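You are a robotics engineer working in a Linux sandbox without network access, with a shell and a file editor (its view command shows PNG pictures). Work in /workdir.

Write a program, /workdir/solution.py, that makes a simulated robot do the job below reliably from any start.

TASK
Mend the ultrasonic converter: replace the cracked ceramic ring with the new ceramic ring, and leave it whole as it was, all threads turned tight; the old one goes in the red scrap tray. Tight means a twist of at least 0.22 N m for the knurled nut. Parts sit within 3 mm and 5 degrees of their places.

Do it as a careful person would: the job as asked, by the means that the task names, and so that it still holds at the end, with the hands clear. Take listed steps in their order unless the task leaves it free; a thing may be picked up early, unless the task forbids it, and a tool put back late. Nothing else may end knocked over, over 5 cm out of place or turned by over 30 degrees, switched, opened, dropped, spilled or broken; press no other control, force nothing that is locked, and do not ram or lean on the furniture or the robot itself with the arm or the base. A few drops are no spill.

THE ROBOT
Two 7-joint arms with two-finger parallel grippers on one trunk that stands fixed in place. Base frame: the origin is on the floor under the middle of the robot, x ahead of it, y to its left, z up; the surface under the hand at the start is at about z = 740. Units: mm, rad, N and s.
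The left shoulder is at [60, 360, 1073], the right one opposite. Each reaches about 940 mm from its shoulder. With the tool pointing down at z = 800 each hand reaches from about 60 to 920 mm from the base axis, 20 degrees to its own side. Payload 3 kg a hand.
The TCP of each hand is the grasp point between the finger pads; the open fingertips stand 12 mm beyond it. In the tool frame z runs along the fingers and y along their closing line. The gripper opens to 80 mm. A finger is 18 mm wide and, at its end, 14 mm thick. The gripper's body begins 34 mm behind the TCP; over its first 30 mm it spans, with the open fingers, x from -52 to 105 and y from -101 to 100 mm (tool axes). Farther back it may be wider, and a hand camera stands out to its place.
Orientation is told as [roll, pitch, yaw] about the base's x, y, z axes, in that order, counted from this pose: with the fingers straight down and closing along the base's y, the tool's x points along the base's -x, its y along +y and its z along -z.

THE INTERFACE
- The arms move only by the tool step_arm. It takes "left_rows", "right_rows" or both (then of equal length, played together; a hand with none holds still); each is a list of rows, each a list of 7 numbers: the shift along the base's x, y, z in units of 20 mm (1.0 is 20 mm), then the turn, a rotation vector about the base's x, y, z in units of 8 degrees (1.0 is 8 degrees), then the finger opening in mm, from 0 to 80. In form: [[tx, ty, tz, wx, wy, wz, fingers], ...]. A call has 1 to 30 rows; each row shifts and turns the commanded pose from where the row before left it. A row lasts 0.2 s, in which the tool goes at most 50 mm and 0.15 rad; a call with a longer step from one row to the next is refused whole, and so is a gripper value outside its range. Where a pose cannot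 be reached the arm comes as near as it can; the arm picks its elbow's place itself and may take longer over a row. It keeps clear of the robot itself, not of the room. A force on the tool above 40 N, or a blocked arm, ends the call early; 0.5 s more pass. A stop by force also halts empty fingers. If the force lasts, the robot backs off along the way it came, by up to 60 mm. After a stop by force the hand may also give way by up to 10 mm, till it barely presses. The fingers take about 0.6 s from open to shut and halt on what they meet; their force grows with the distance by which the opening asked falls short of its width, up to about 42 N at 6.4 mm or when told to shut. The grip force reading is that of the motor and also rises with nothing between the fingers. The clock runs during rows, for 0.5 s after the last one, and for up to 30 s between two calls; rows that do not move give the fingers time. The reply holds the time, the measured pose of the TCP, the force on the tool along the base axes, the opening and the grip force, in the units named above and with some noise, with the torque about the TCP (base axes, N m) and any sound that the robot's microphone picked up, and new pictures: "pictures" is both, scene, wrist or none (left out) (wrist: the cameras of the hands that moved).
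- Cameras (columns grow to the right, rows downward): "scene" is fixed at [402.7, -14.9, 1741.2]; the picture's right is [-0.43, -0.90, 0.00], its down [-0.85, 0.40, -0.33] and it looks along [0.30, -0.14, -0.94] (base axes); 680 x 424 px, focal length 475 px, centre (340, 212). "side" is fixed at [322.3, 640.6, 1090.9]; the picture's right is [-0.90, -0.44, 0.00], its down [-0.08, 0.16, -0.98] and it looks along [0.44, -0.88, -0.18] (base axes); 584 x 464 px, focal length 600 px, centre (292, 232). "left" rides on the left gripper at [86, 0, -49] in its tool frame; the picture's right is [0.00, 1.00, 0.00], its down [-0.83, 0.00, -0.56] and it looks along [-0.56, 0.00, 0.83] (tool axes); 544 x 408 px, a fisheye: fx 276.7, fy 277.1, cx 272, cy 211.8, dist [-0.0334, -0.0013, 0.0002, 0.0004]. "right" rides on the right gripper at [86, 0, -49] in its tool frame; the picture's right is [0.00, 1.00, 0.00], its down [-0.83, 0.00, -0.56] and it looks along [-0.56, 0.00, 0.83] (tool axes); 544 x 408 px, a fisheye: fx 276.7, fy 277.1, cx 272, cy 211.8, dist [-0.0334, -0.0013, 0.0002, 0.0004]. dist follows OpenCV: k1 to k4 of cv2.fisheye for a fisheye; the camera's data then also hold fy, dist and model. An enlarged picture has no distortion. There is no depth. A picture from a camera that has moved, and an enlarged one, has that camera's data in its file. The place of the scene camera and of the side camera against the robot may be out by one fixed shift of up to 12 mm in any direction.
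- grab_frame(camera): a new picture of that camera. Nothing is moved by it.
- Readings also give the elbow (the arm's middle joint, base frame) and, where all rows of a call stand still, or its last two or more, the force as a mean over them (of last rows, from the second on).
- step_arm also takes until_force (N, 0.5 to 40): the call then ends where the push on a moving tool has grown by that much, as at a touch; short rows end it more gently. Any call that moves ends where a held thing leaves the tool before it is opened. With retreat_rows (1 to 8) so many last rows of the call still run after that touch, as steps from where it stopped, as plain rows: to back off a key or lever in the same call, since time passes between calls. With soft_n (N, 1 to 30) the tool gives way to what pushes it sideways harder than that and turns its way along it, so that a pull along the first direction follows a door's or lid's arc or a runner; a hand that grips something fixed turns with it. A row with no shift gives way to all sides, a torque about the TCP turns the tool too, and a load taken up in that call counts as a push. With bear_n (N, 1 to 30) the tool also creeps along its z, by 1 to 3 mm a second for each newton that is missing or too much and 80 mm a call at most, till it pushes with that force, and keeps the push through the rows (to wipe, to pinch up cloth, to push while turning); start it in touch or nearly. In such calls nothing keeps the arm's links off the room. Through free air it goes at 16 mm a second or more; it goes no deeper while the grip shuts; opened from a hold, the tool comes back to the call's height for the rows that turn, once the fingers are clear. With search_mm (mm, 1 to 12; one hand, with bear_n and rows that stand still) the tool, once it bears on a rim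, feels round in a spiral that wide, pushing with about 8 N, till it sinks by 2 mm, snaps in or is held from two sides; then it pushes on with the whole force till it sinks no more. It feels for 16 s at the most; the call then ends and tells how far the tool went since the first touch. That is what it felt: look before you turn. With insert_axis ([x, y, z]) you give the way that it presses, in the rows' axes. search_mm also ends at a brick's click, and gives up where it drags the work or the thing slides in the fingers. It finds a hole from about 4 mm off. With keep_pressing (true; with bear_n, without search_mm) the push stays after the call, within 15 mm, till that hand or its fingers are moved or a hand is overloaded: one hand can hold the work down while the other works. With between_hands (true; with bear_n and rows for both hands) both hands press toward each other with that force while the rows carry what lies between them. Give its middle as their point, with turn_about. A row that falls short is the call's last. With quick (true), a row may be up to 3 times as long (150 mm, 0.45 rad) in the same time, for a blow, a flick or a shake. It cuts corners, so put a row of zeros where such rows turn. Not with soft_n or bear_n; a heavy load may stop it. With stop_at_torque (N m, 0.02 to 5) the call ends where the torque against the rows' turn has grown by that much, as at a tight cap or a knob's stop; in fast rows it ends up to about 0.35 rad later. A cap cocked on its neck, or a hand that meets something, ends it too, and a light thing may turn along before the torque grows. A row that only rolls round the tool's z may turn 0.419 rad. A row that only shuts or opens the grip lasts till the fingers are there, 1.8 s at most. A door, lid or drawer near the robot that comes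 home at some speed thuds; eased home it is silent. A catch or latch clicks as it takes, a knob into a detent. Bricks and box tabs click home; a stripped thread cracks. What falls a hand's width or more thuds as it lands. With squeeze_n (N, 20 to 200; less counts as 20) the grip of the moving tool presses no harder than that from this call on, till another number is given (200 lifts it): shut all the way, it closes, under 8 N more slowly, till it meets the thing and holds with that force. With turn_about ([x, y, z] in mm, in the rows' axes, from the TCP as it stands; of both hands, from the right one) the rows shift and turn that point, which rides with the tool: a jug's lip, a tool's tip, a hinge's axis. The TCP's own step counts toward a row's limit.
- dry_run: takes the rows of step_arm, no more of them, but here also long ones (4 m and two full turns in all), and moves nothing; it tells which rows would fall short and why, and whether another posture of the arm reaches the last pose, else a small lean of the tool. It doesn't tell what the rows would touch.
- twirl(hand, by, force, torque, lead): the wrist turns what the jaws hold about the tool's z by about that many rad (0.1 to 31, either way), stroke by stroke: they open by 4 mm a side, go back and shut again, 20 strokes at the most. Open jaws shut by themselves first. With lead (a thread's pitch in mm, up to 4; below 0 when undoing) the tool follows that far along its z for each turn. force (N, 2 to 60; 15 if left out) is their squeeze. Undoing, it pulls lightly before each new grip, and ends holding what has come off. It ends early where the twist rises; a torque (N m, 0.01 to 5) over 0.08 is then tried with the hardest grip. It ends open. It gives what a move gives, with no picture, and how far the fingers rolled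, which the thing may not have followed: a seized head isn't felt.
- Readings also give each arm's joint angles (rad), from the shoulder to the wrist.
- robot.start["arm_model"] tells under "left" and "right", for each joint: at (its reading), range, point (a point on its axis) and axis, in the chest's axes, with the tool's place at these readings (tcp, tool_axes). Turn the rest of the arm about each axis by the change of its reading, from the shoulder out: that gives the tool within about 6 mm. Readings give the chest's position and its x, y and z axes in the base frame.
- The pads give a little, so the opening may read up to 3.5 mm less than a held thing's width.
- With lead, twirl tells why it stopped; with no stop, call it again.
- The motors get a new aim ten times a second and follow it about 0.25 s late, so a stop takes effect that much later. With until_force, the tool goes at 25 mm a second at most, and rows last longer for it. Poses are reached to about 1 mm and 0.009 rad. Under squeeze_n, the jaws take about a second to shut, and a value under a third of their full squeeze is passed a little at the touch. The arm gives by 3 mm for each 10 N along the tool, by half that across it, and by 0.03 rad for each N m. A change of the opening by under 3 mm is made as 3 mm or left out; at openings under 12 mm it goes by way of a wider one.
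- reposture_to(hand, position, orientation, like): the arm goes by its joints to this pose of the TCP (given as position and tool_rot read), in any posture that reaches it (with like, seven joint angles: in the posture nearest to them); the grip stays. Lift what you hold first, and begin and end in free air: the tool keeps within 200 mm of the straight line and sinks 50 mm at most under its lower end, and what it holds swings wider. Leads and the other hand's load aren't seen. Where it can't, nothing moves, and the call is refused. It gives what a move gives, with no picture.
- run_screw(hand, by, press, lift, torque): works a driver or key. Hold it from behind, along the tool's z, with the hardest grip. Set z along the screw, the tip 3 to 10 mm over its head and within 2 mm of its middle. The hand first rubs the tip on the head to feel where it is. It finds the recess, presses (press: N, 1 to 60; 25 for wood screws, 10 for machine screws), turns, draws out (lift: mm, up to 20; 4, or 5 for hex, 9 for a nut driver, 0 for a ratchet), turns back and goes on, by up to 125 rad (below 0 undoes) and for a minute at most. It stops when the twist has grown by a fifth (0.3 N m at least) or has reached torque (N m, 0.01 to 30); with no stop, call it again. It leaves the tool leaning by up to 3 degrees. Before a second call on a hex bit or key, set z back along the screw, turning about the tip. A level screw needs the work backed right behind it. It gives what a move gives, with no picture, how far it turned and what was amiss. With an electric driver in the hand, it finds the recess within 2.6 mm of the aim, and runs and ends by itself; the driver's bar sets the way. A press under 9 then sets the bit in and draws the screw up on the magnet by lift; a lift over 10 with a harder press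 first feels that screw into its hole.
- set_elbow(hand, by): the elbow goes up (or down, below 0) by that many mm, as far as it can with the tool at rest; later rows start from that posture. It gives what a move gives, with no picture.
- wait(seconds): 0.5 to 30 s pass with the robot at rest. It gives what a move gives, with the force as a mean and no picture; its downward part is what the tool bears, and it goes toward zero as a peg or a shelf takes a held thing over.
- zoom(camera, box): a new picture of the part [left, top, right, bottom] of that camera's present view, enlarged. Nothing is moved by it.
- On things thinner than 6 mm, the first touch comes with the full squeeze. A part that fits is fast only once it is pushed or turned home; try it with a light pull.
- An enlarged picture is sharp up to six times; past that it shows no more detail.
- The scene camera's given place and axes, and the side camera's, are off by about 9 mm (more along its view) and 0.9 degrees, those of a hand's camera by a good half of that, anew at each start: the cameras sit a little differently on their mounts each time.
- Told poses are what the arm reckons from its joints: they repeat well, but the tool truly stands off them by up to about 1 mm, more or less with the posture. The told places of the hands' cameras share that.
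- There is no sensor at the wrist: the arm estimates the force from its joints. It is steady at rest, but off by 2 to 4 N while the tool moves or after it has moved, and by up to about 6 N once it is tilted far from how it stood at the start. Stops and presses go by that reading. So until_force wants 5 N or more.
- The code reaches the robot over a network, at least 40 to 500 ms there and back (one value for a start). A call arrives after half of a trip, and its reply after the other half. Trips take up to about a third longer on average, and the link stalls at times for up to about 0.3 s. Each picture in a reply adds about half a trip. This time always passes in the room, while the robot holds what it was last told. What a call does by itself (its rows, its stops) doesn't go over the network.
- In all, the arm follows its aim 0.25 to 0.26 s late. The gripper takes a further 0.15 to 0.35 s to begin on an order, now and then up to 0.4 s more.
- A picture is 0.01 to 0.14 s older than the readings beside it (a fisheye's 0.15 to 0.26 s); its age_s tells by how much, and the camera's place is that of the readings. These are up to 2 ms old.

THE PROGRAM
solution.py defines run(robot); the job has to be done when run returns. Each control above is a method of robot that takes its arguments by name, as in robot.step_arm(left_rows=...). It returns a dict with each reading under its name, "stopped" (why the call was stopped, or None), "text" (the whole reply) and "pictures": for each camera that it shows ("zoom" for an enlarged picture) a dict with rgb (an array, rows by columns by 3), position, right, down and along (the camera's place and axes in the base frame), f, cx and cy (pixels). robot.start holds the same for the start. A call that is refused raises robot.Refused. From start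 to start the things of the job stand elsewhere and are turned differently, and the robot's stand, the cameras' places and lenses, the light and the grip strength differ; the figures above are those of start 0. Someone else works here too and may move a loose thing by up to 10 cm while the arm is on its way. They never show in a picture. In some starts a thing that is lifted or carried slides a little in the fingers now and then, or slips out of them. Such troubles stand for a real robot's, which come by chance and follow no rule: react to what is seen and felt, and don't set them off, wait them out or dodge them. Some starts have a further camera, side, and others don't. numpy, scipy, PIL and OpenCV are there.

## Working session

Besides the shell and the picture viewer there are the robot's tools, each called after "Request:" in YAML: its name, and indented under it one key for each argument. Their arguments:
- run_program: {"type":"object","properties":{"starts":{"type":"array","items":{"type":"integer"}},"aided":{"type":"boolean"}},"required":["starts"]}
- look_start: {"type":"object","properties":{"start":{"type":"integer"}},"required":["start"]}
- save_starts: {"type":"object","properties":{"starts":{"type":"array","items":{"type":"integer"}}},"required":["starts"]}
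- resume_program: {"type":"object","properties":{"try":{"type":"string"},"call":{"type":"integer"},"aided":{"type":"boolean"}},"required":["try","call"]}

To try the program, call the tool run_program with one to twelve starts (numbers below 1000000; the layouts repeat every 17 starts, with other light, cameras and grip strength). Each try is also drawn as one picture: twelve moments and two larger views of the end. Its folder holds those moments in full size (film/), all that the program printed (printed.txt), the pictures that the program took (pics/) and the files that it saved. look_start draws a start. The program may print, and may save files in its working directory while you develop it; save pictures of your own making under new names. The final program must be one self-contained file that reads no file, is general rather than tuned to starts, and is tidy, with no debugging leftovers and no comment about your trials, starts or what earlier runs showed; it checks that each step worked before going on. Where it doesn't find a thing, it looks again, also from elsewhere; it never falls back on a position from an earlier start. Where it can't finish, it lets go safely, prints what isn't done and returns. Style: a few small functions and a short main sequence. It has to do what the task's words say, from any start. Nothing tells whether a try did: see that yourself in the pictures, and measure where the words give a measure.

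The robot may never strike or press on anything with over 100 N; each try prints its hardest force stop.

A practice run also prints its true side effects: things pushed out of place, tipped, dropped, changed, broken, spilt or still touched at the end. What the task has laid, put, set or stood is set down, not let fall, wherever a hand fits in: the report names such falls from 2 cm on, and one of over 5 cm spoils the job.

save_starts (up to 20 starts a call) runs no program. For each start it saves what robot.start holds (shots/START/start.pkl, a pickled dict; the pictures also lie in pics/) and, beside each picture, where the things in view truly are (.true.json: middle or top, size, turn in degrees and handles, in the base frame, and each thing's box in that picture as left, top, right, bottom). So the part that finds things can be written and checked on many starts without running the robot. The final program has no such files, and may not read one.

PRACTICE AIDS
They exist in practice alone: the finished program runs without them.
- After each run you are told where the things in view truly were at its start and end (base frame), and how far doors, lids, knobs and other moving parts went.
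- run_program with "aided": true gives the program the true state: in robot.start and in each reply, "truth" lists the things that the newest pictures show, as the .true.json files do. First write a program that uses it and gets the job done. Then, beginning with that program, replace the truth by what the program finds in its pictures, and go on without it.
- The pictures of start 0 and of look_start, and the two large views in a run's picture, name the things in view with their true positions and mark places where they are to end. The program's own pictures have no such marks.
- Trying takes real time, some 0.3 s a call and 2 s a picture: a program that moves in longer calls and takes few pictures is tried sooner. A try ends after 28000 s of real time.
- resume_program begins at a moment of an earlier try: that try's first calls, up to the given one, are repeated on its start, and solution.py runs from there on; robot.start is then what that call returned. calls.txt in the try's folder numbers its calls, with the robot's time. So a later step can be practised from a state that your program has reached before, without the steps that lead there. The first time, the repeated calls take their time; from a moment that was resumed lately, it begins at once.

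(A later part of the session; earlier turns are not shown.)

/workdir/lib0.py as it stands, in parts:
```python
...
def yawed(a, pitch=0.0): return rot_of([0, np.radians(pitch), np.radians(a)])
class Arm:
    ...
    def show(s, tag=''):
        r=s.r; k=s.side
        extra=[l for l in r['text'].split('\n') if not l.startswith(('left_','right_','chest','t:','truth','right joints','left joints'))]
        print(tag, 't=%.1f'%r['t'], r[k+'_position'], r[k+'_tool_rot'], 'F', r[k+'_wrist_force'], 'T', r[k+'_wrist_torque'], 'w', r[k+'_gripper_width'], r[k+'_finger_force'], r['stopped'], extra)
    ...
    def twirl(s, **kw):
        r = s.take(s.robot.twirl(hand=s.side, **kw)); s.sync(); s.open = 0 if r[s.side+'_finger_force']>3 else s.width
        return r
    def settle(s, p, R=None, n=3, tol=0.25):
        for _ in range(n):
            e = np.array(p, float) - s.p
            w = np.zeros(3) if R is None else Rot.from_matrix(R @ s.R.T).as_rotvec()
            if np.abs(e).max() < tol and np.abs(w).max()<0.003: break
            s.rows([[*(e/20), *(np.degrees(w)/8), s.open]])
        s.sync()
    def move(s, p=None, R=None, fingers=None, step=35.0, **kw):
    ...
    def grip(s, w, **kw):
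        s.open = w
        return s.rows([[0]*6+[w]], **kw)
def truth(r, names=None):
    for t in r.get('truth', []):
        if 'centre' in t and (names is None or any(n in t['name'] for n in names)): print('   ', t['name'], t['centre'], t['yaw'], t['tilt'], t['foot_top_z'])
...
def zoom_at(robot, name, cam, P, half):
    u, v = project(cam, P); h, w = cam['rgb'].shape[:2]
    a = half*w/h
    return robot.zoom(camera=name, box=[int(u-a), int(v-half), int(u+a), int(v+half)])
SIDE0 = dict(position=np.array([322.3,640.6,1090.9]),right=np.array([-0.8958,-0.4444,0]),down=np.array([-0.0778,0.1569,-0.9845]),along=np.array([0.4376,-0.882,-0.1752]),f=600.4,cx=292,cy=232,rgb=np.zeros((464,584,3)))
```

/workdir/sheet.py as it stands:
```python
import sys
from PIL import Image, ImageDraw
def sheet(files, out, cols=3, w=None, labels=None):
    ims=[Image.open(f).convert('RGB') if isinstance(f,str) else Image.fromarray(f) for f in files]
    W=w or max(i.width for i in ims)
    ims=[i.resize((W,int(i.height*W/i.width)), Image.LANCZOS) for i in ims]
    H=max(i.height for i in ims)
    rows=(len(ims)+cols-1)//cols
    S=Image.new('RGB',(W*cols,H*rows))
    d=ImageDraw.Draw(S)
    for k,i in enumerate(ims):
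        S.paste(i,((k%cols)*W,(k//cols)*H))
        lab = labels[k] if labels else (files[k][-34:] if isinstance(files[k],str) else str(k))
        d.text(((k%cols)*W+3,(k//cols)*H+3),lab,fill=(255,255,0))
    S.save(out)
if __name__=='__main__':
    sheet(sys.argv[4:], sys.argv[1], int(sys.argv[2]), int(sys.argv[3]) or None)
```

Request:
resume_program:
  try: "004_start0"
  call: 13
  aided: true

```text
start 0: the program ran to its end; ended at 24 s after 6 calls; force stops 0; side effects: conv cover is still touched; picture: runs/005_start0/film.png
truly, at the start (base frame, mm): ceramic ring middle [671.0, 67.0, 744.0], turned -70.0 degrees; converter cover middle [770.0, -60.0, 859.0], turned -90.0 degrees; red scrap tray top [710.0, -250.0, 744.0], turned -90.0 degrees
truly, at the end (base frame, mm): ceramic ring middle [671.0, 67.0, 744.0], turned -70.0 degrees; copper electrode middle [767.0, -60.0, 845.0], turned 180.0 degrees; ceramic ring middle [770.0, -60.0, 842.0], turned -90.0 degrees; steel back block middle [770.0, -60.0, 855.0], turned -90.0 degrees; knurled nut middle [770.0, -60.0, 871.0], turned -90.0 degrees; converter cover middle [699.0, -100.0, 910.0], turned -90.0 degrees; cracked ceramic ring middle [770.0, -60.0, 832.0], turned -90.0 degrees; red scrap tray top [710.0, -250.0, 744.0], turned -90.0 degrees; scrap tray middle [710.0, -250.0, 755.0], turned -90.0 degrees; leaflet middle [1066.0, -151.0, 873.0], turned -87.0 degrees
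    converter cover [640.0, -130.0, 787.0] -90.0 1 [740.0, 835.0]
up t=22.8 [639.5, -120.1, 929.1] [0.002, -0.004, 0.0] F [1.0, 0.3, 0.0] T [-0.21, 0.11, -0.17] w 79.6 0.1 None []
    converter cover [639.0, -130.0, 910.0] -90.0 1 [863.0, 957.0]
    converter cover [639.0, -130.0, 911.0] -90.0 1 [863.0, 958.0]
up t=23.9 [699.5, -89.7, 929.5] [0.0, -0.002, 0.0] F [0.1, 0.3, -1.2] T [-0.13, -0.01, -0.24] w 79.6 0.1 None []
    converter cover [699.0, -100.0, 911.0] -90.0 0 [863.0, 958.0]
    converter cover [699.0, -100.0, 911.0] -90.0 0 [863.0, 958.0]
```

```bash
cd /workdir; d=$(ls -d runs/* | tail -1); ls $d/pics; python3 sheet.py v/a.png 3 600 $(ls $d/pics/*.png | tail -6)
```

```text
019_zoom.json
019_zoom.png
020_right.json
020_right.png
021_right.json
021_right.png
023_zoom.json
023_zoom.png
024_right.json
024_right.png
025_zoom.json
025_zoom.png
```

View /workdir/v/a.png

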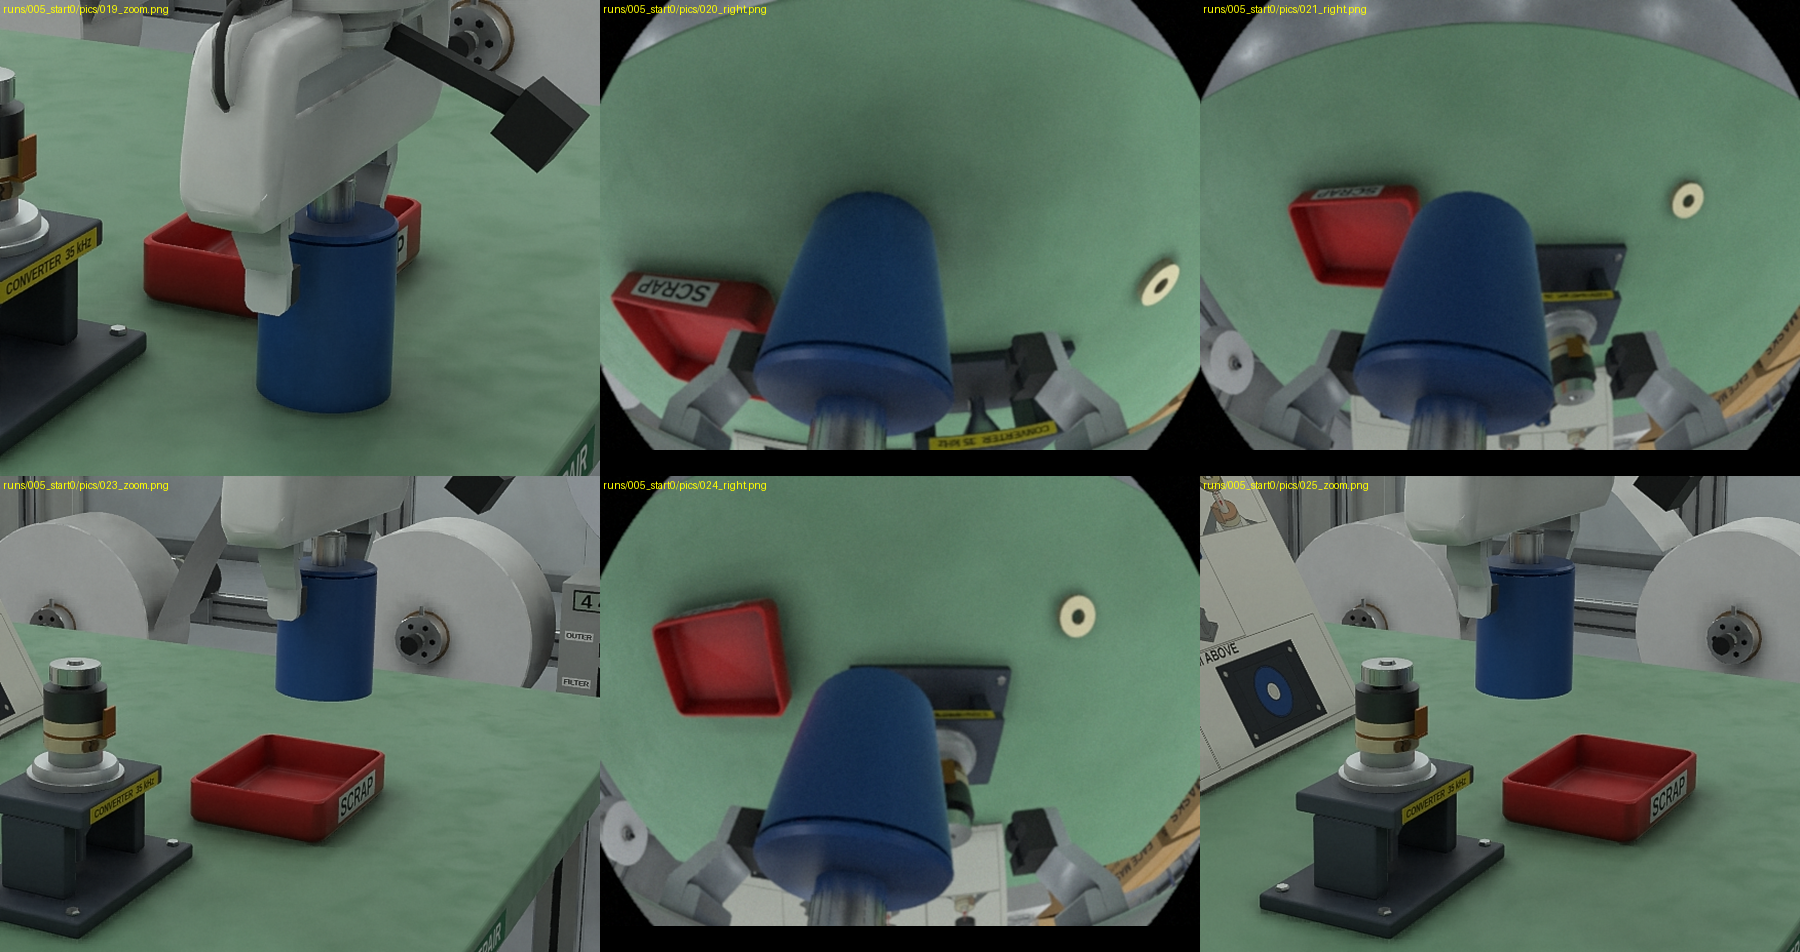

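```bash
cd /workdir; cat > exp.py <<'EOF'
def run(robot):
    R = Arm(robot,'right'); L = Arm(robot,'left')
    C = np.array([770,-60.])
    R.move([*C, 904], yawed(0), fingers=45, step=10); R.settle([*C,904], yawed(0)); R.show('at')
    R.grip(0); R.show('grip')
    r = zoom_at(robot,'side',SIDE0,[*C,880],50); truth(r,['cover'])
    for k in range(5):
        R.move([*C, 908+4*k], step=2); R.show('lift')
    r = zoom_at(robot,'side',SIDE0,[*C,880],50); truth(r,['cover'])
    R.move([*C, 1010], step=15, pictures='wrist'); R.show('lift3'); truth(R.r,['cover'])
    R.move([640,-120,1010]); R.move([640,-120,842]); R.show('low')
    R.move([640,-120,825], step=2, until_force=5); R.show('down')
    R.grip(45, pictures='wrist'); R.show('open'); truth(R.r,['cover'])
    R.move([640,-120,930], pictures='wrist'); truth(R.r,['cover'])
    R.move([*C,930], yawed(0), pictures='wrist'); truth(R.r,['cover']); R.show('above')
    zoom_at(robot,'right',R.r['pictures']['right'],[*C,855],60)
    R.move([*C,878], fingers=45, step=15); R.settle([*C,878], yawed(0)); R.show('at nut')
    R.twirl(by=-3.0, force=60, torque=1.0, lead=-1.5); R.show('twirl')
    for k in range(4):
        R.twirl(by=-20, force=20, lead=-1.5); R.show('twirl')
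        r = zoom_at(robot,'side',SIDE0,[*C,870],30); truth(r,['nut'])
        if R.r['right_finger_force']>3: break
EOF
cat lib0.py exp.py > solution.py
```

```text
(no output)
```

Request:
resume_program:
  try: "003_start0"
  call: 3
  aided: true

```text
start 0: the program ran to its end; ended at 235 s after 31 calls; force stops 0; side effects: conv nut is still touched; picture: runs/006_start0/film.png
truly, at the start (base frame, mm): ceramic ring middle [671.0, 67.0, 744.0], turned -70.0 degrees; converter cover middle [770.0, -60.0, 859.0], turned -90.0 degrees; red scrap tray top [710.0, -250.0, 744.0], turned -90.0 degrees
truly, at the end (base frame, mm): ceramic ring middle [671.0, 67.0, 744.0], turned -70.0 degrees; copper electrode middle [767.0, -60.0, 845.0], turned -180.0 degrees; ceramic ring middle [770.0, -60.0, 842.0], turned -90.0 degrees; steel back block middle [770.0, -60.0, 855.0], turned -90.0 degrees; knurled nut middle [770.0, -60.0, 886.0], turned 124.0 degrees; converter cover middle [639.0, -120.0, 787.0], turned -90.0 degrees; cracked ceramic ring middle [770.0, -60.0, 832.0], turned -90.0 degrees; red scrap tray top [710.0, -250.0, 744.0], turned -90.0 degrees; scrap tray middle [710.0, -250.0, 755.0], turned -90.0 degrees; leaflet middle [1066.0, -151.0, 873.0], turned -87.0 degrees
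ift t=14.1 [769.6, -60.3, 920.4] [0.002, -0.004, 0.0] F [-0.1, 0.4, -1.4] T [-0.29, -0.04, -0.24] w 19.2 41.6 None []
lift t=15.1 [769.4, -60.3, 924.2] [0.002, -0.004, 0.0] F [-0.8, -0.3, -2.6] T [-0.17, -0.09, -0.15] w 19.2 42.0 None []
    converter cover [769.0, -60.0, 880.0] -90.0 0 [832.0, 927.0]
lift3 t=17.0 [769.8, -60.6, 1010.3] [0.002, -0.004, 0.0] F [1.4, 1.6, -1.7] T [-0.28, 0.15, -0.16] w 19.2 42.1 None []
    converter cover [769.0, -60.0, 966.0] -90.0 0 [919.0, 1013.0]
low t=20.3 [639.6, -119.8, 842.6] [0.002, -0.005, 0.0] F [0.3, 0.8, -0.9] T [-0.18, -0.05, 0.09] w 19.2 42.0 None []
down t=22.5 [640.3, -119.7, 831.5] [0.002, -0.004, 0.0] F [0.8, -0.4, 0.2] T [-0.18, 0.18, 0.02] w 19.2 41.7 stopped in row 8 (right hand): the force on the tool changed by as much as was asked; the commanded pose now lies on the row's line, as far along as the tool got ["stopped in row 8 (right hand): the force on the tool changed by as much as was asked; the commanded pose now lies on the row's line, as far along as the tool got"]
open t=23.9 [639.7, -120.4, 831.6] [0.002, -0.004, 0.0] F [1.9, 0.2, 0.3] T [-0.19, 0.29, 0.0] w 45.2 0.1 None []
    converter cover [639.0, -120.0, 787.0] -90.0 0 [740.0, 834.0]
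    converter cover [639.0, -120.0, 787.0] -90.0 0 [740.0, 834.0]
    converter cover [639.0, -120.0, 787.0] -90.0 0 [740.0, 834.0]
above t=26.8 [769.2, -60.3, 930.5] [0.0, -0.002, 0.0] F [-1.0, 0.0, -0.9] T [-0.23, -0.09, -0.14] w 45.2 0.0 None []
at nut t=30.7 [770.0, -60.2, 878.6] [0.0, -0.003, 0.0] F [0.6, 1.0, -0.3] T [-0.09, 0.07, -0.24] w 45.2 0.0 None []
twirl t=41.6 [769.7, -60.4, 879.5] [0.002, 0.002, 3.002] F [1.0, 1.0, -1.7] T [-0.35, 0.1, -0.07] w 45.1 0.1 None ['fingers rolled: -3.002', 'strokes: 2']
twirl t=106.3 [769.6, -60.7, 883.1] [0.0, 0.01, -2.23] F [0.6, -0.1, 0.2] T [-0.41, 0.02, -0.21] w 45.5 0.0 None ['fingers rolled: -13.614', 'strokes: 5']
    knurled nut [770.0, -60.0, 875.0] 141.0 0 [868.0, 882.0]
twirl t=171.6 [769.7, -60.5, 886.6] [-0.007, 0.017, -2.398] F [0.2, -0.2, -0.5] T [-0.2, 0.13, -0.09] w 45.4 0.0 None ['fingers rolled: -12.392', 'strokes: 5']
    knurled nut [770.0, -60.0, 878.0] 130.0 0 [871.0, 885.0]
twirl t=234.4 [769.0, -60.6, 895.0] [-0.012, 0.019, -2.395] F [-0.6, 0.7, -2.2] T [-0.19, -0.06, -0.04] w 29.1 19.7 it has come off its thread and is still held ['fingers rolled: -12.566', 'strokes: 5', 'stopped: it has come off its thread and is still held']
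    knurled nut [770.0, -60.0, 886.0] 124.0 2 [878.0, 893.0]
```

```bash
cd /workdir; d=$(ls -d runs/* | tail -1); cat $d/calls.txt | tail -22;  python3 sheet.py v/a.png 4 480 $(ls $d/pics/*.png | tail -11)
```

```text
13 14.1 s step_arm
14 15.1 s step_arm
15 15.2 s zoom
16 17.0 s step_arm
17 18.7 s step_arm
18 20.3 s step_arm
19 22.5 s step_arm
20 23.9 s step_arm
21 25.1 s step_arm
22 26.8 s step_arm
23 26.9 s zoom
24 28.3 s step_arm
25 29.1 s step_arm
26 29.9 s step_arm
27 30.7 s step_arm
28 41.6 s twirl
29 106.3 s twirl
30 106.4 s zoom
31 171.6 s twirl
32 171.7 s zoom
33 234.4 s twirl
34 234.4 s zoom
```

View /workdir/v/a.png

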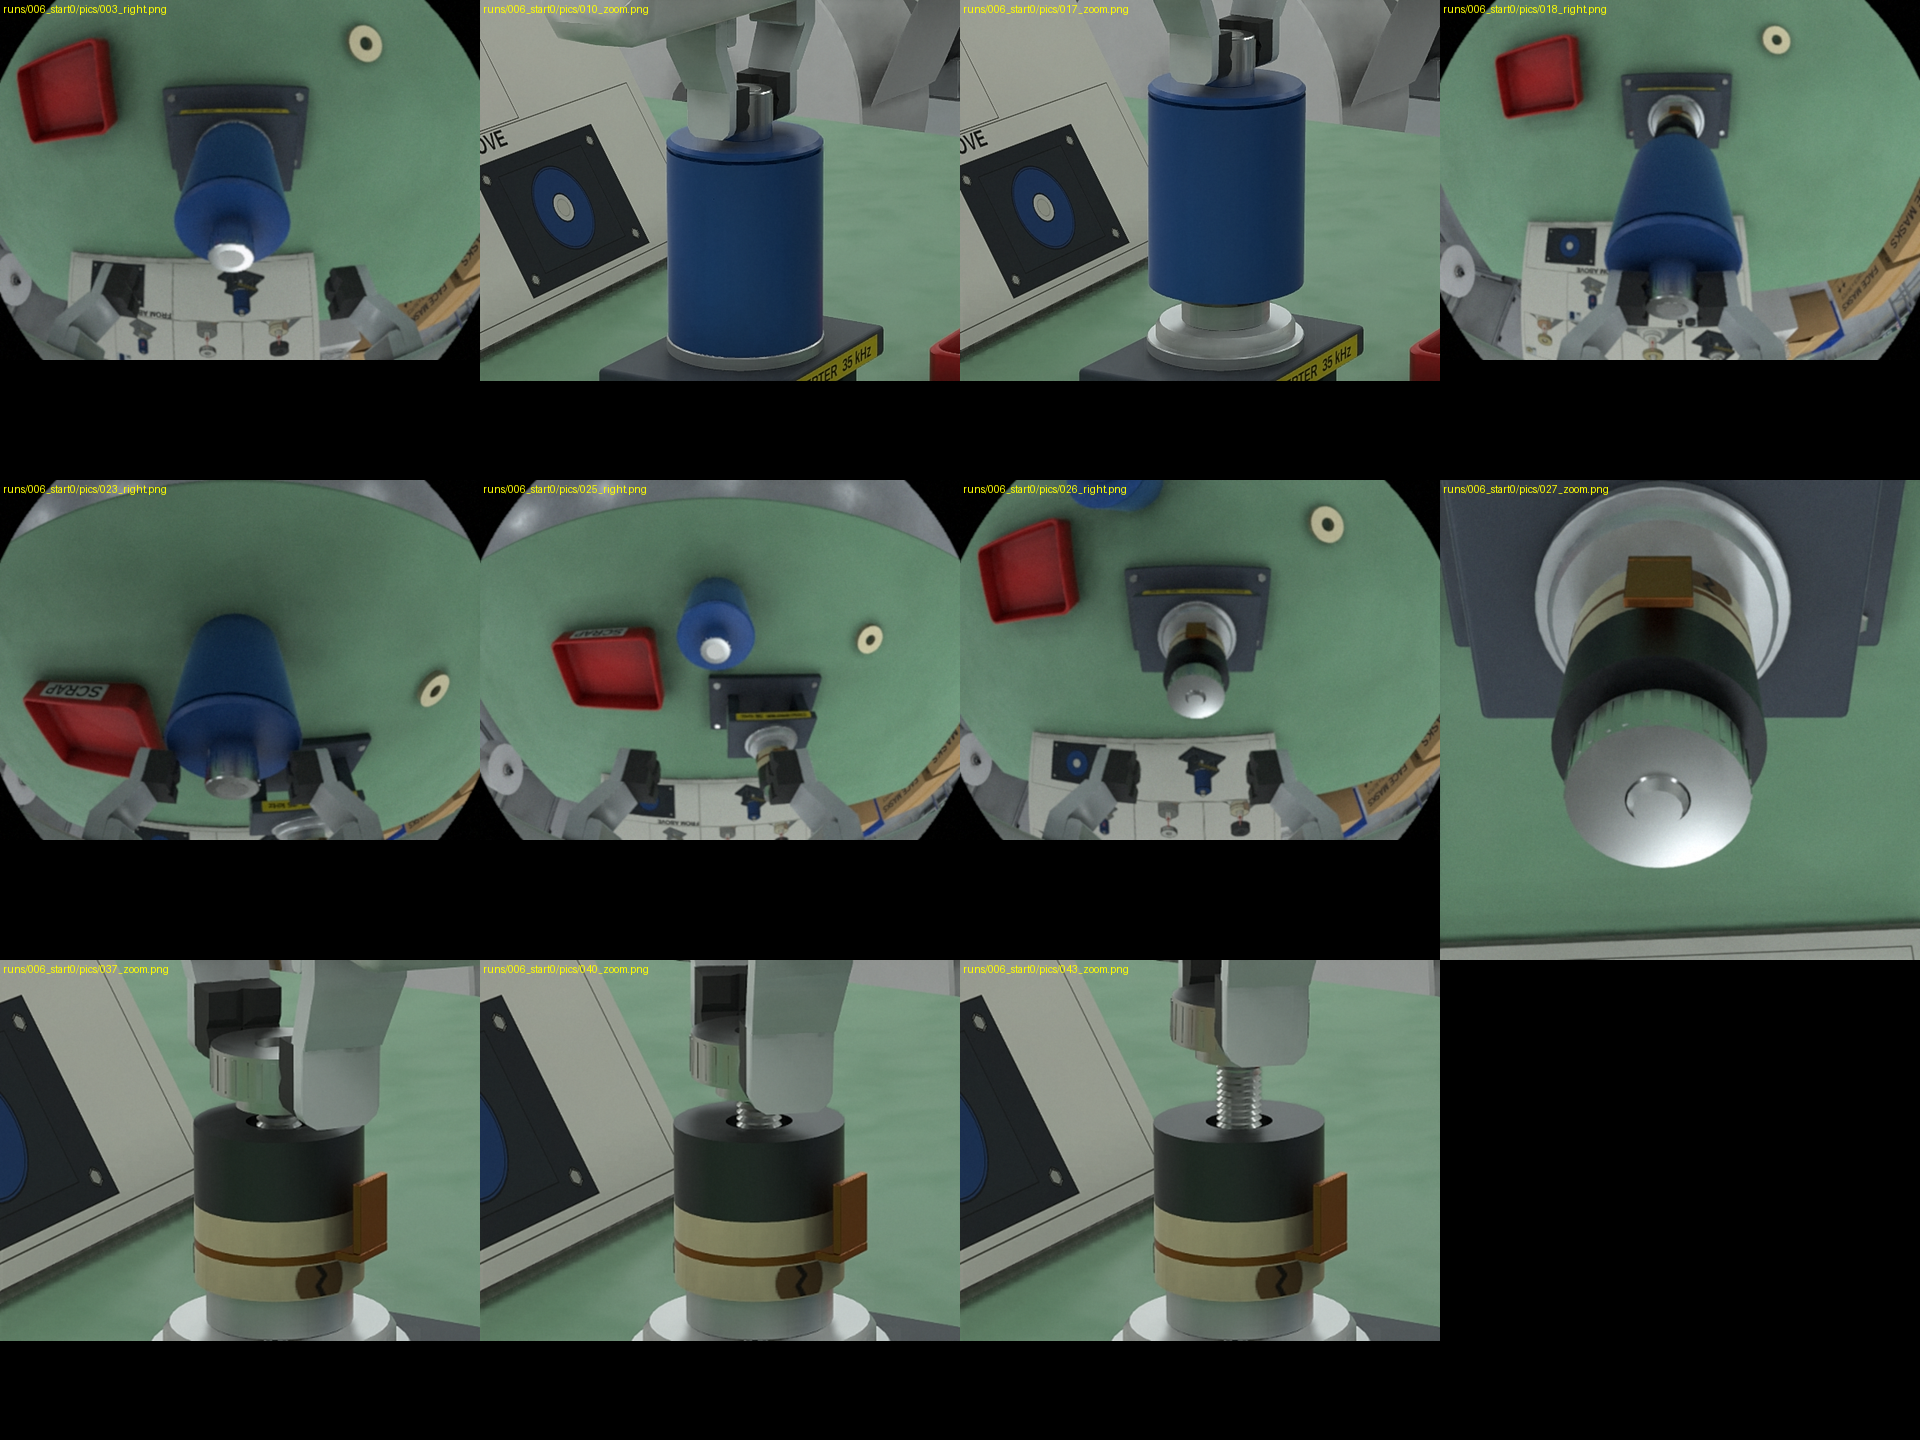

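```bash
cd /workdir; cat > exp.py <<'EOF'
def run(robot):
    R = Arm(robot,'right'); L = Arm(robot,'left')
    C = np.array([770,-60.])
    def hz(P, half):
        cam = robot.grab_frame(camera='right')['pictures']['right']
        return zoom_at(robot,'right',cam,P,half)
    def put(xy, z, name):
        R.move([*R.cp[:2], 930], step=10); R.show('lifted'); truth(hz(R.p+[0,0,-8],50),[name])
        R.move([*xy, 930], yawed(0)); R.move([*xy, z+8]); R.move([*xy, z-6], step=2, until_force=5); R.show('down '+name)
        R.grip(R.width+16); R.move([*xy, z+40]); truth(hz([*xy,745],40),[name]); R.move([*xy,930])
    def take(xy, z, w, **kw):
        R.move([*xy, 930], yawed(0), fingers=w); hz([*C,850],50); R.move([*xy, z+3], step=15); R.move([*xy, z], step=2, until_force=6); R.show('near')
        if not R.r['stopped']: R.settle([*xy, z], yawed(0)); 
        R.show('at')
        zoom_at(robot,'side',SIDE0,[*C,860],30)
        R.grip(0, **kw); R.show('grip')
    R.move([*R.cp[:2], 930], step=5)
    R.move(R=yawed(-170)); R.move(R=yawed(90)); R.move(R=yawed(0)); R.show('turned')
    put([700,-400], 755, 'nut')
    take(C, 862, 55); put([640,-400], 756, 'block')
    take(C, 851.5, 55); put([640,-460], 753.5, 'ceramic')
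    take(C+[-24,0], 853, 30); put([620,-340], 757, 'electrode')
    zoom_at(robot,'side',SIDE0,[*C,855],30)
    take(C, 840, 55); put([700,-460], 752, 'cracked')
    zoom_at(robot,'side',SIDE0,[*C,850],30)
EOF
cat lib0.py exp.py > solution.py; sed -i 's/\["stopped in row.*//' lib0.py; sed -i "s/'chest','t:','truth',/'chest','t:','truth','stopped',/" lib0.py; cat lib0.py exp.py > solution.py
```

```text
(no output)
```

Request:
resume_program:
  try: "006_start0"
  call: 33
  aided: true

```text
start 0: the program ran to its end; ended at 347 s after 98 calls; force stops 1, the hardest at 40 N; side effects: none; picture: runs/007_start0/film.png
truly, at the start (base frame, mm): ceramic ring middle [671.0, 67.0, 744.0], turned -70.0 degrees; converter cover middle [770.0, -60.0, 859.0], turned -90.0 degrees; red scrap tray top [710.0, -250.0, 744.0], turned -90.0 degrees
truly, at the end (base frame, mm): ceramic ring middle [671.0, 67.0, 744.0], turned -70.0 degrees; copper electrode middle [684.0, -414.0, 755.0], turned -164.0 degrees; ceramic ring middle [640.0, -460.0, 744.0], turned -90.0 degrees; steel back block middle [640.0, -400.0, 749.0], turned -90.0 degrees; knurled nut middle [702.0, -385.0, 747.0], turned -91.0 degrees; converter cover middle [639.0, -120.0, 787.0], turned -90.0 degrees; cracked ceramic ring middle [699.0, -460.0, 744.0], turned -88.0 degrees; red scrap tray top [710.0, -250.0, 744.0], turned -90.0 degrees; scrap tray middle [710.0, -250.0, 755.0], turned -90.0 degrees
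 pose now lies on the row's line, as far along as the tool got []
    ceramic ring [671.0, 67.0, 744.0] -70.0 0 [740.0, 748.0]
    ceramic ring [640.0, -460.0, 744.0] -90.0 0 [740.0, 748.0]
near t=308.0 [745.1, -59.9, 852.2] [0.004, -0.001, 0.003] F [1.6, 0.2, 0.0] T [-0.15, 0.06, -0.17] w 29.9 0.0 None []
at t=310.4 [746.1, -60.4, 852.6] [-0.004, 0.002, -0.005] F [-0.2, -0.5, 0.2] T [-0.11, -0.11, -0.22] w 29.9 0.1 None []
grip t=311.9 [746.1, -60.4, 852.6] [-0.004, 0.002, -0.005] F [-0.1, -0.5, 0.2] T [-0.12, -0.11, -0.23] w 0.0 32.4 None []
lifted t=314.1 [745.8, -60.2, 930.2] [-0.004, 0.002, -0.005] F [0.7, 0.0, 0.4] T [-0.25, 0.03, -0.29] w 0.0 32.3 None []
    copper electrode [683.0, -422.0, 757.0] -169.0 30 [735.0, 779.0]
down electrode t=321.1 [619.9, -339.6, 751.8] [0.005, 0.002, -0.002] F [0.3, 0.1, 1.9] T [-0.19, 0.17, 0.04] w 0.0 32.3 stopped in row 8 (right hand): the force on the tool changed by as much as was asked; the commanded pose now lies on the row's line, as far along as the tool got []
    copper electrode [683.0, -422.0, 757.0] -169.0 30 [735.0, 779.0]
near t=332.0 [770.8, -60.5, 845.1] [0.0, -0.003, 0.005] F [-0.1, -1.0, 1.1] T [-0.09, 0.0, -0.15] w 55.0 0.1 stopped in row 3 (right hand): the force on the tool changed by as much as was asked; the commanded pose now lies on the row's line, as far along as the tool got ['stops so far: 1, the hardest at 40 N']
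at t=332.0 [770.8, -60.5, 845.1] [0.0, -0.003, 0.005] F [-0.1, -1.0, 1.1] T [-0.09, 0.0, -0.15] w 55.0 0.1 stopped in row 3 (right hand): the force on the tool changed by as much as was asked; the commanded pose now lies on the row's line, as far along as the tool got ['stops so far: 1, the hardest at 40 N']
grip t=334.6 [770.1, -60.2, 845.2] [0.0, -0.003, 0.005] F [-0.9, -1.8, 4.0] T [-0.11, -0.05, -0.08] w 36.7 41.8 None ['stops so far: 1, the hardest at 40 N']
lifted t=337.0 [769.7, -60.0, 929.3] [0.0, -0.003, 0.005] F [0.7, -0.9, 0.0] T [0.02, 0.12, -0.07] w 36.7 41.9 None ['stops so far: 1, the hardest at 40 N']
    cracked ceramic ring [769.0, -59.0, 916.0] -87.0 0 [912.0, 920.0]
down cracked t=343.2 [699.5, -460.3, 757.6] [-0.002, 0.007, -0.002] F [-0.4, -0.2, -0.1] T [-0.15, -0.02, -0.01] w 36.7 42.3 stopped in row 4 (right hand): the force on the tool changed by as much as was asked; the commanded pose now lies on the row's line, as far along as the tool got ['stops so far: 1, the hardest at 40 N']
    cracked ceramic ring [699.0, -460.0, 744.0] -88.0 0 [740.0, 748.0]
```

```bash
cd /workdir; d=$(ls -d runs/* | tail -1); cut -c1-200 $d/printed.txt; ls $d/pics/*zoom.png | wc -l;  python3 sheet.py v/a.png 4 480 $(ls $d/pics/*zoom.png | tail -20)
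```

```text
turned t=244.7 [769.4, -61.3, 930.2] [-0.004, 0.0, 0.007] F [-1.1, -0.5, -1.2] T [-0.06, 0.0, -0.16] w 28.7 40.6 None []
lifted t=245.6 [769.3, -61.3, 930.1] [-0.003, 0.0, 0.005] F [0.5, -1.1, -1.3] T [0.02, 0.17, -0.12] w 28.7 40.4 None []
    knurled nut [769.0, -60.0, 921.0] -98.0 1 [914.0, 928.0]
down nut t=251.8 [700.7, -400.9, 756.3] [-0.002, -0.002, -0.003] F [-0.3, 0.2, 0.4] T [-0.25, 0.2, 0.04] w 28.7 40.4 stopped in row 6 (right hand): the force on the tool changed by as much as was aske
    knurled nut [701.0, -400.0, 747.0] -99.0 0 [740.0, 754.0]
near t=261.1 [769.5, -59.8, 861.7] [-0.003, 0.0, 0.003] F [0.3, -1.0, 0.5] T [-0.21, 0.09, -0.02] w 54.7 0.2 None []
at t=263.4 [770.5, -59.6, 862.5] [-0.002, 0.005, 0.001] F [1.1, 0.0, 1.1] T [-0.2, 0.11, 0.01] w 54.7 0.1 None []
grip t=264.8 [770.7, -59.9, 862.4] [-0.002, 0.005, 0.001] F [0.3, -0.6, 0.7] T [-0.1, 0.0, 0.08] w 37.6 42.2 None []
lifted t=266.8 [770.4, -60.1, 929.5] [-0.002, 0.005, 0.001] F [0.3, 0.9, -0.7] T [-0.4, 0.17, -0.08] w 37.6 41.9 None []
    steel back block [770.0, -59.0, 922.0] -90.0 0 [913.0, 931.0]
down block t=273.3 [639.8, -400.1, 756.6] [0.002, 0.0, -0.003] F [1.2, -0.3, 0.0] T [-0.28, 0.14, -0.07] w 37.6 42.2 stopped in row 6 (right hand): the force on the tool changed by as much as was aske
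    steel back block [640.0, -400.0, 749.0] -90.0 0 [740.0, 758.0]
near t=283.3 [769.2, -59.7, 851.2] [0.005, -0.002, 0.005] F [-0.5, 0.3, 0.5] T [-0.26, 0.05, -0.17] w 53.6 0.1 None []
at t=285.6 [770.2, -60.0, 852.0] [-0.007, -0.005, -0.004] F [0.4, 0.4, 1.1] T [-0.34, 0.09, -0.09] w 53.6 0.0 None []
grip t=287.6 [770.1, -59.9, 851.8] [-0.007, -0.005, -0.004] F [0.4, 0.4, 1.2] T [-0.32, 0.11, -0.1] w 36.9 41.9 None []
lifted t=289.8 [769.5, -60.1, 929.4] [-0.007, -0.003, -0.004] F [0.4, -0.2, -1.9] T [-0.25, 0.13, -0.17] w 36.9 41.7 None []
    ceramic ring [671.0, 67.0, 744.0] -70.0 0 [740.0, 748.0]
    ceramic ring [769.0, -60.0, 920.0] -90.0 0 [916.0, 924.0]
    cracked ceramic ring [770.0, -61.0, 832.0] -87.0 0 [828.0, 836.0]
down ceramic t=296.7 [639.7, -460.4, 754.1] [-0.002, 0.0, -0.004] F [0.4, -0.3, 0.1] T [-0.25, -0.03, -0.23] w 36.9 42.5 stopped in row 6 (right hand): the force on the tool changed by as much as was 
    ceramic ring [671.0, 67.0, 744.0] -70.0 0 [740.0, 748.0]
    ceramic ring [640.0, -460.0, 744.0] -90.0 0 [740.0, 748.0]
near t=308.0 [745.1, -59.9, 852.2] [0.004, -0.001, 0.003] F [1.6, 0.2, 0.0] T [-0.15, 0.06, -0.17] w 29.9 0.0 None []
at t=310.4 [746.1, -60.4, 852.6] [-0.004, 0.002, -0.005] F [-0.2, -0.5, 0.2] T [-0.11, -0.11, -0.22] w 29.9 0.1 None []
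grip t=311.9 [746.1, -60.4, 852.6] [-0.004, 0.002, -0.005] F [-0.1, -0.5, 0.2] T [-0.12, -0.11, -0.23] w 0.0 32.4 None []
lifted t=314.1 [745.8, -60.2, 930.2] [-0.004, 0.002, -0.005] F [0.7, 0.0, 0.4] T [-0.25, 0.03, -0.29] w 0.0 32.3 None []
    copper electrode [683.0, -422.0, 757.0] -169.0 30 [735.0, 779.0]
down electrode t=321.1 [619.9, -339.6, 751.8] [0.005, 0.002, -0.002] F [0.3, 0.1, 1.9] T [-0.19, 0.17, 0.04] w 0.0 32.3 stopped in row 8 (right hand): the force on the tool changed by as much as was a
    copper electrode [683.0, -422.0, 757.0] -169.0 30 [735.0, 779.0]
near t=332.0 [770.8, -60.5, 845.1] [0.0, -0.003, 0.005] F [-0.1, -1.0, 1.1] T [-0.09, 0.0, -0.15] w 55.0 0.1 stopped in row 3 (right hand): the force on the tool changed by as much as was asked; the c
at t=332.0 [770.8, -60.5, 845.1] [0.0, -0.003, 0.005] F [-0.1, -1.0, 1.1] T [-0.09, 0.0, -0.15] w 55.0 0.1 stopped in row 3 (right hand): the force on the tool changed by as much as was asked; the com
grip t=334.6 [770.1, -60.2, 845.2] [0.0, -0.003, 0.005] F [-0.9, -1.8, 4.0] T [-0.11, -0.05, -0.08] w 36.7 41.8 None ['stops so far: 1, the hardest at 40 N']
lifted t=337.0 [769.7, -60.0, 929.3] [0.0, -0.003, 0.005] F [0.7, -0.9, 0.0] T [0.02, 0.12, -0.07] w 36.7 41.9 None ['stops so far: 1, the hardest at 40 N']
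    cracked ceramic ring [769.0, -59.0, 916.0] -87.0 0 [912.0, 920.0]
down cracked t=343.2 [699.5, -460.3, 757.6] [-0.002, 0.007, -0.002] F [-0.4, -0.2, -0.1] T [-0.15, -0.02, -0.01] w 36.7 42.3 stopped in row 4 (right hand): the force on the tool changed by as much as 
    cracked ceramic ring [699.0, -460.0, 744.0] -88.0 0 [740.0, 748.0]
20
```

View /workdir/v/a.png

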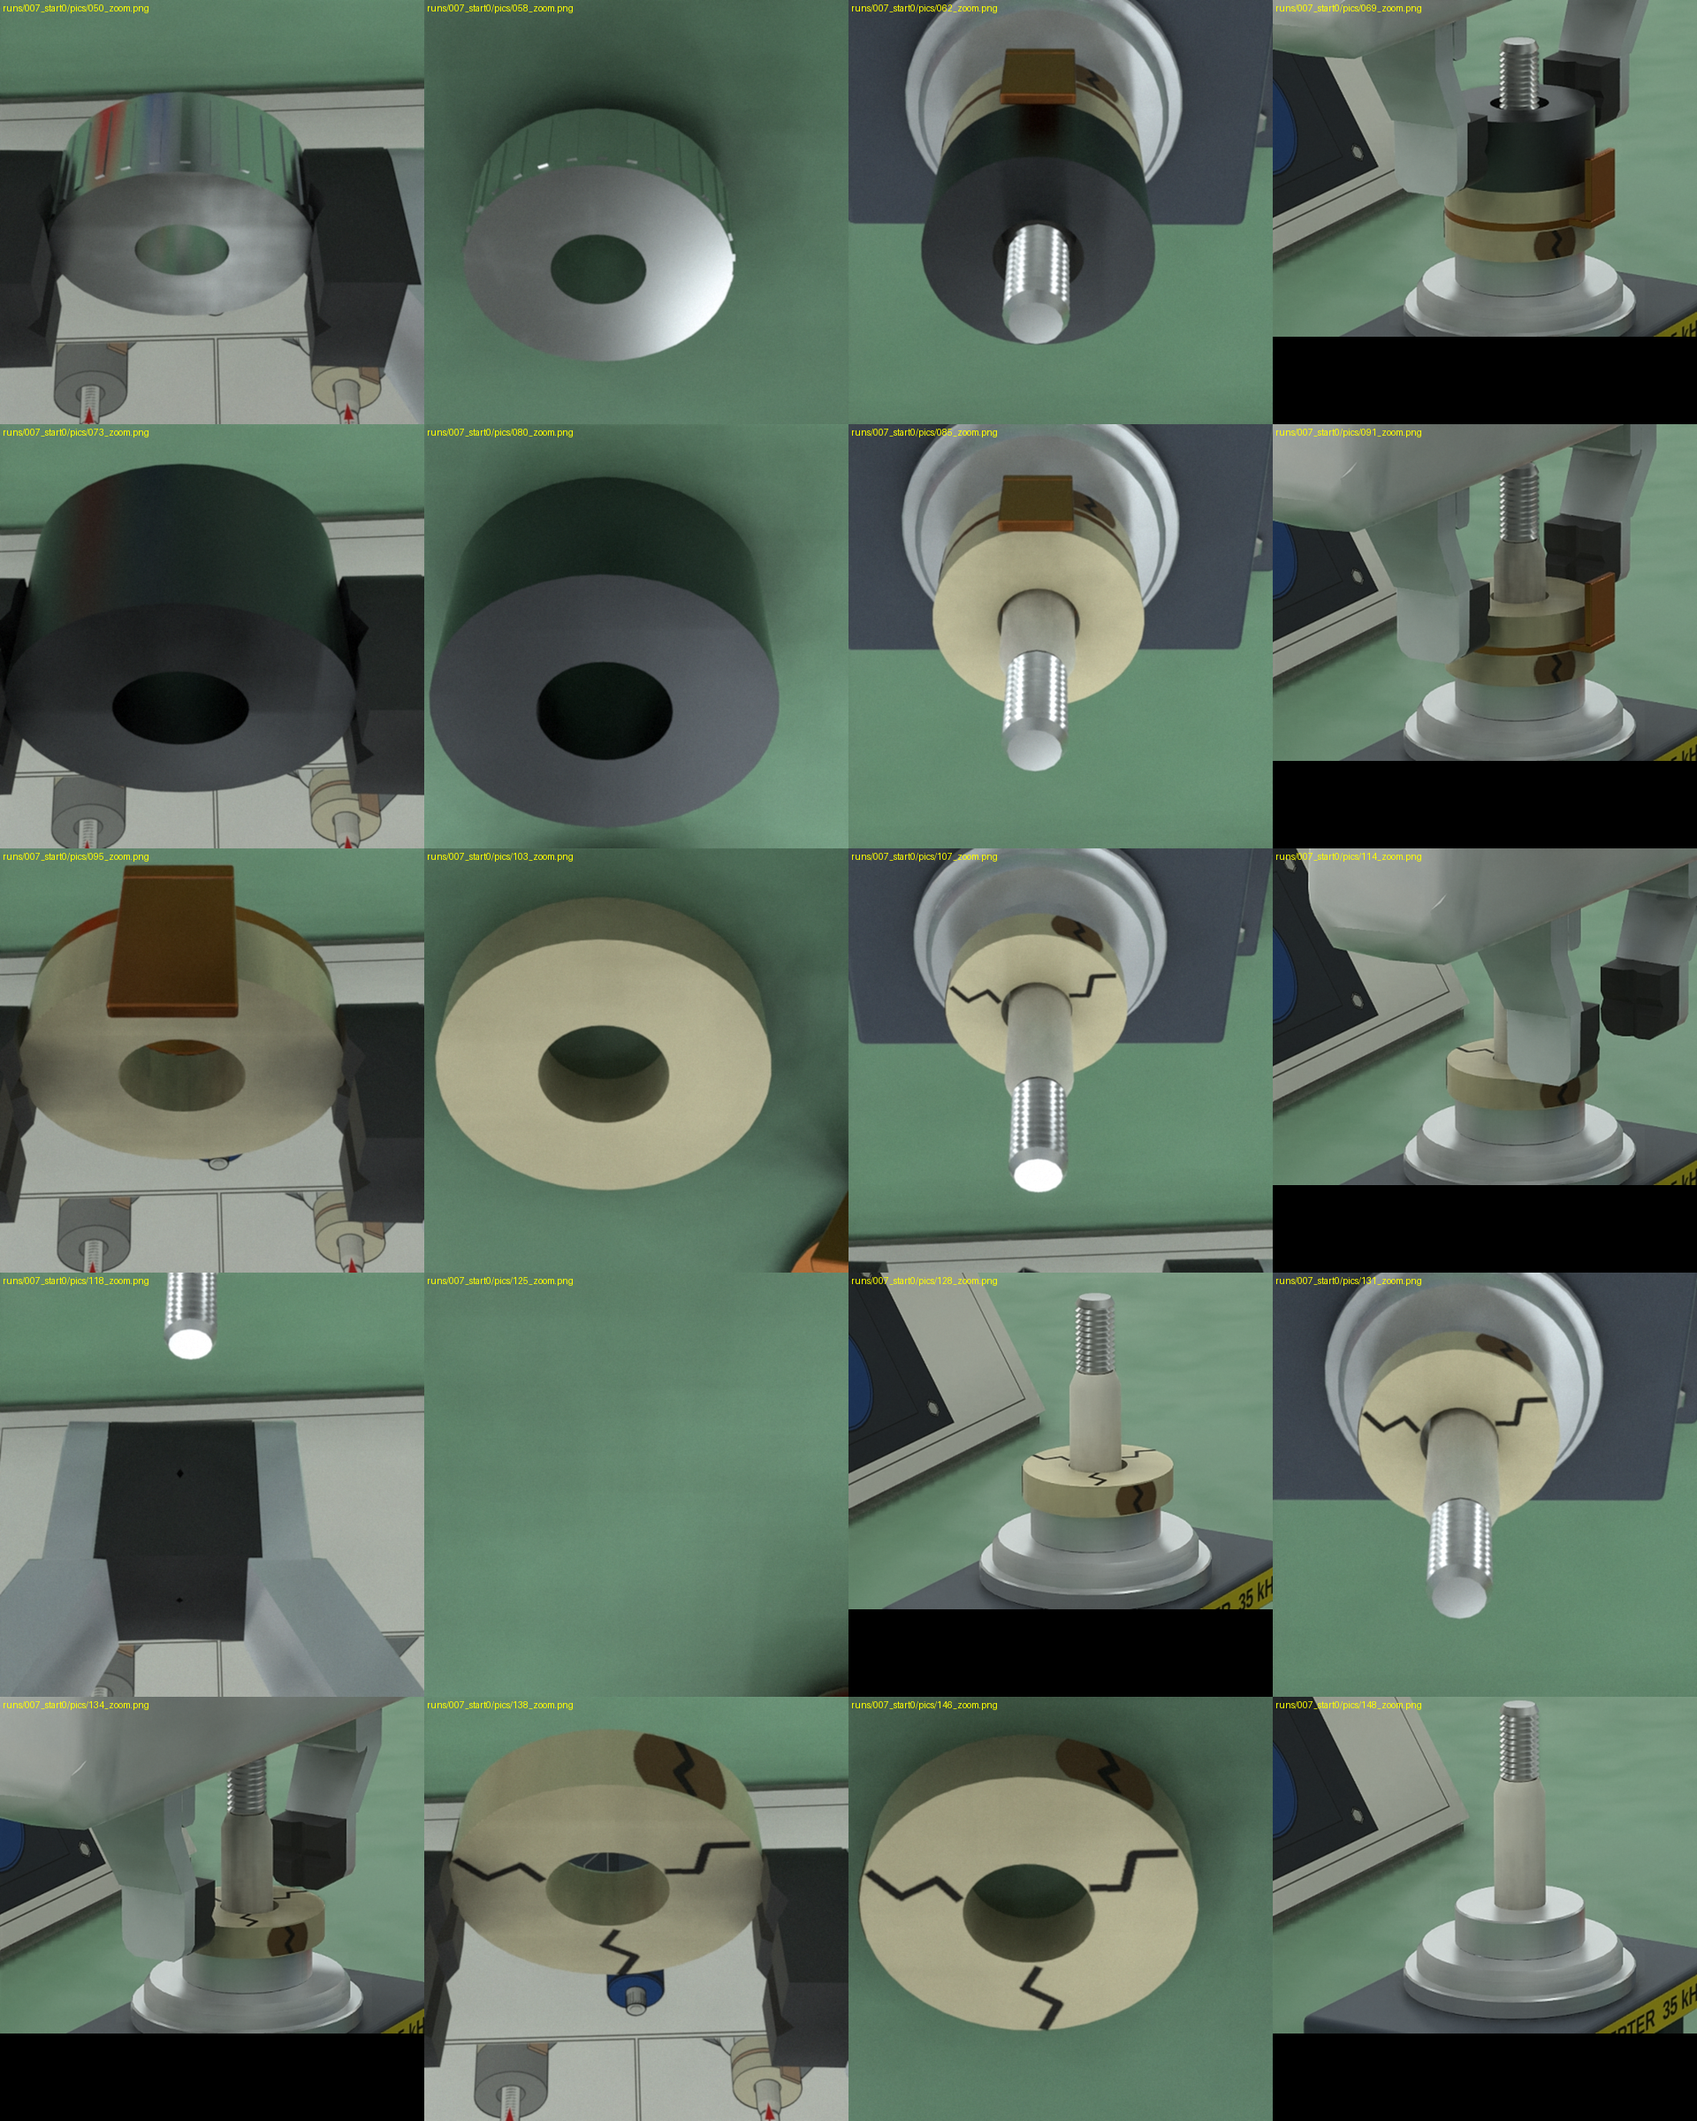

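```bash
cd /workdir; sed -n 34,140p runs/007_start0/calls.txt | tr '\n' ';'
```

```text
34 236.6 s step_arm;35 238.2 s step_arm;36 241.6 s step_arm;37 244.7 s step_arm;38 245.6 s step_arm;39 245.6 s grab_frame;40 245.8 s zoom;41 248.4 s step_arm;42 250.0 s step_arm;43 251.8 s step_arm;44 252.9 s step_arm;45 253.9 s step_arm;46 254.0 s grab_frame;47 254.2 s zoom;48 255.6 s step_arm;49 258.2 s step_arm;50 258.3 s grab_frame;51 258.4 s zoom;52 260.1 s step_arm;53 261.1 s step_arm;54 261.9 s step_arm;55 262.6 s step_arm;56 263.4 s step_arm;57 263.5 s zoom;58 264.8 s step_arm;59 266.8 s step_arm;60 266.9 s grab_frame;61 267.0 s zoom;62 269.8 s step_arm;63 271.4 s step_arm;64 273.3 s step_arm;65 274.5 s step_arm;66 275.4 s step_arm;67 275.5 s grab_frame;68 275.7 s zoom;69 277.1 s step_arm;70 280.2 s step_arm;71 280.3 s grab_frame;72 280.4 s zoom;73 282.3 s step_arm;74 283.3 s step_arm;75 284.1 s step_arm;76 284.8 s step_arm;77 285.6 s step_arm;78 285.7 s zoom;79 287.6 s step_arm;80 289.8 s step_arm;81 289.9 s grab_frame;82 290.0 s zoom;83 293.2 s step_arm;84 294.8 s step_arm;85 296.7 s step_arm;86 297.9 s step_arm;87 298.9 s step_arm;88 299.0 s grab_frame;89 299.1 s zoom;90 300.5 s step_arm;91 304.3 s step_arm;92 304.4 s grab_frame;93 304.5 s zoom;94 306.9 s step_arm;95 308.0 s step_arm;96 308.8 s step_arm;97 309.6 s step_arm;98 310.4 s step_arm;99 310.5 s zoom;100 311.9 s step_arm;101 314.1 s step_arm;102 314.2 s grab_frame;103 314.4 s zoom;104 316.8 s step_arm;105 318.6 s step_arm;106 321.1 s step_arm;107 322.4 s step_arm;108 323.4 s step_arm;109 323.5 s grab_frame;110 323.7 s zoom;111 325.1 s step_arm;112 325.2 s zoom;113 328.6 s step_arm;114 328.6 s grab_frame;115 328.8 s zoom;116 330.9 s step_arm;117 332.0 s step_arm;118 332.1 s zoom;119 334.6 s step_arm;120 337.0 s step_arm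;121 337.1 s grab_frame;122 337.2 s zoom;123 340.3 s step_arm;124 341.9 s step_arm;125 343.2 s step_arm;126 344.2 s step_arm;127 345.1 s step_arm;128 345.2 s grab_frame;129 345.4 s zoom;130 346.8 s step_arm;131 346.9 s zoom;
```

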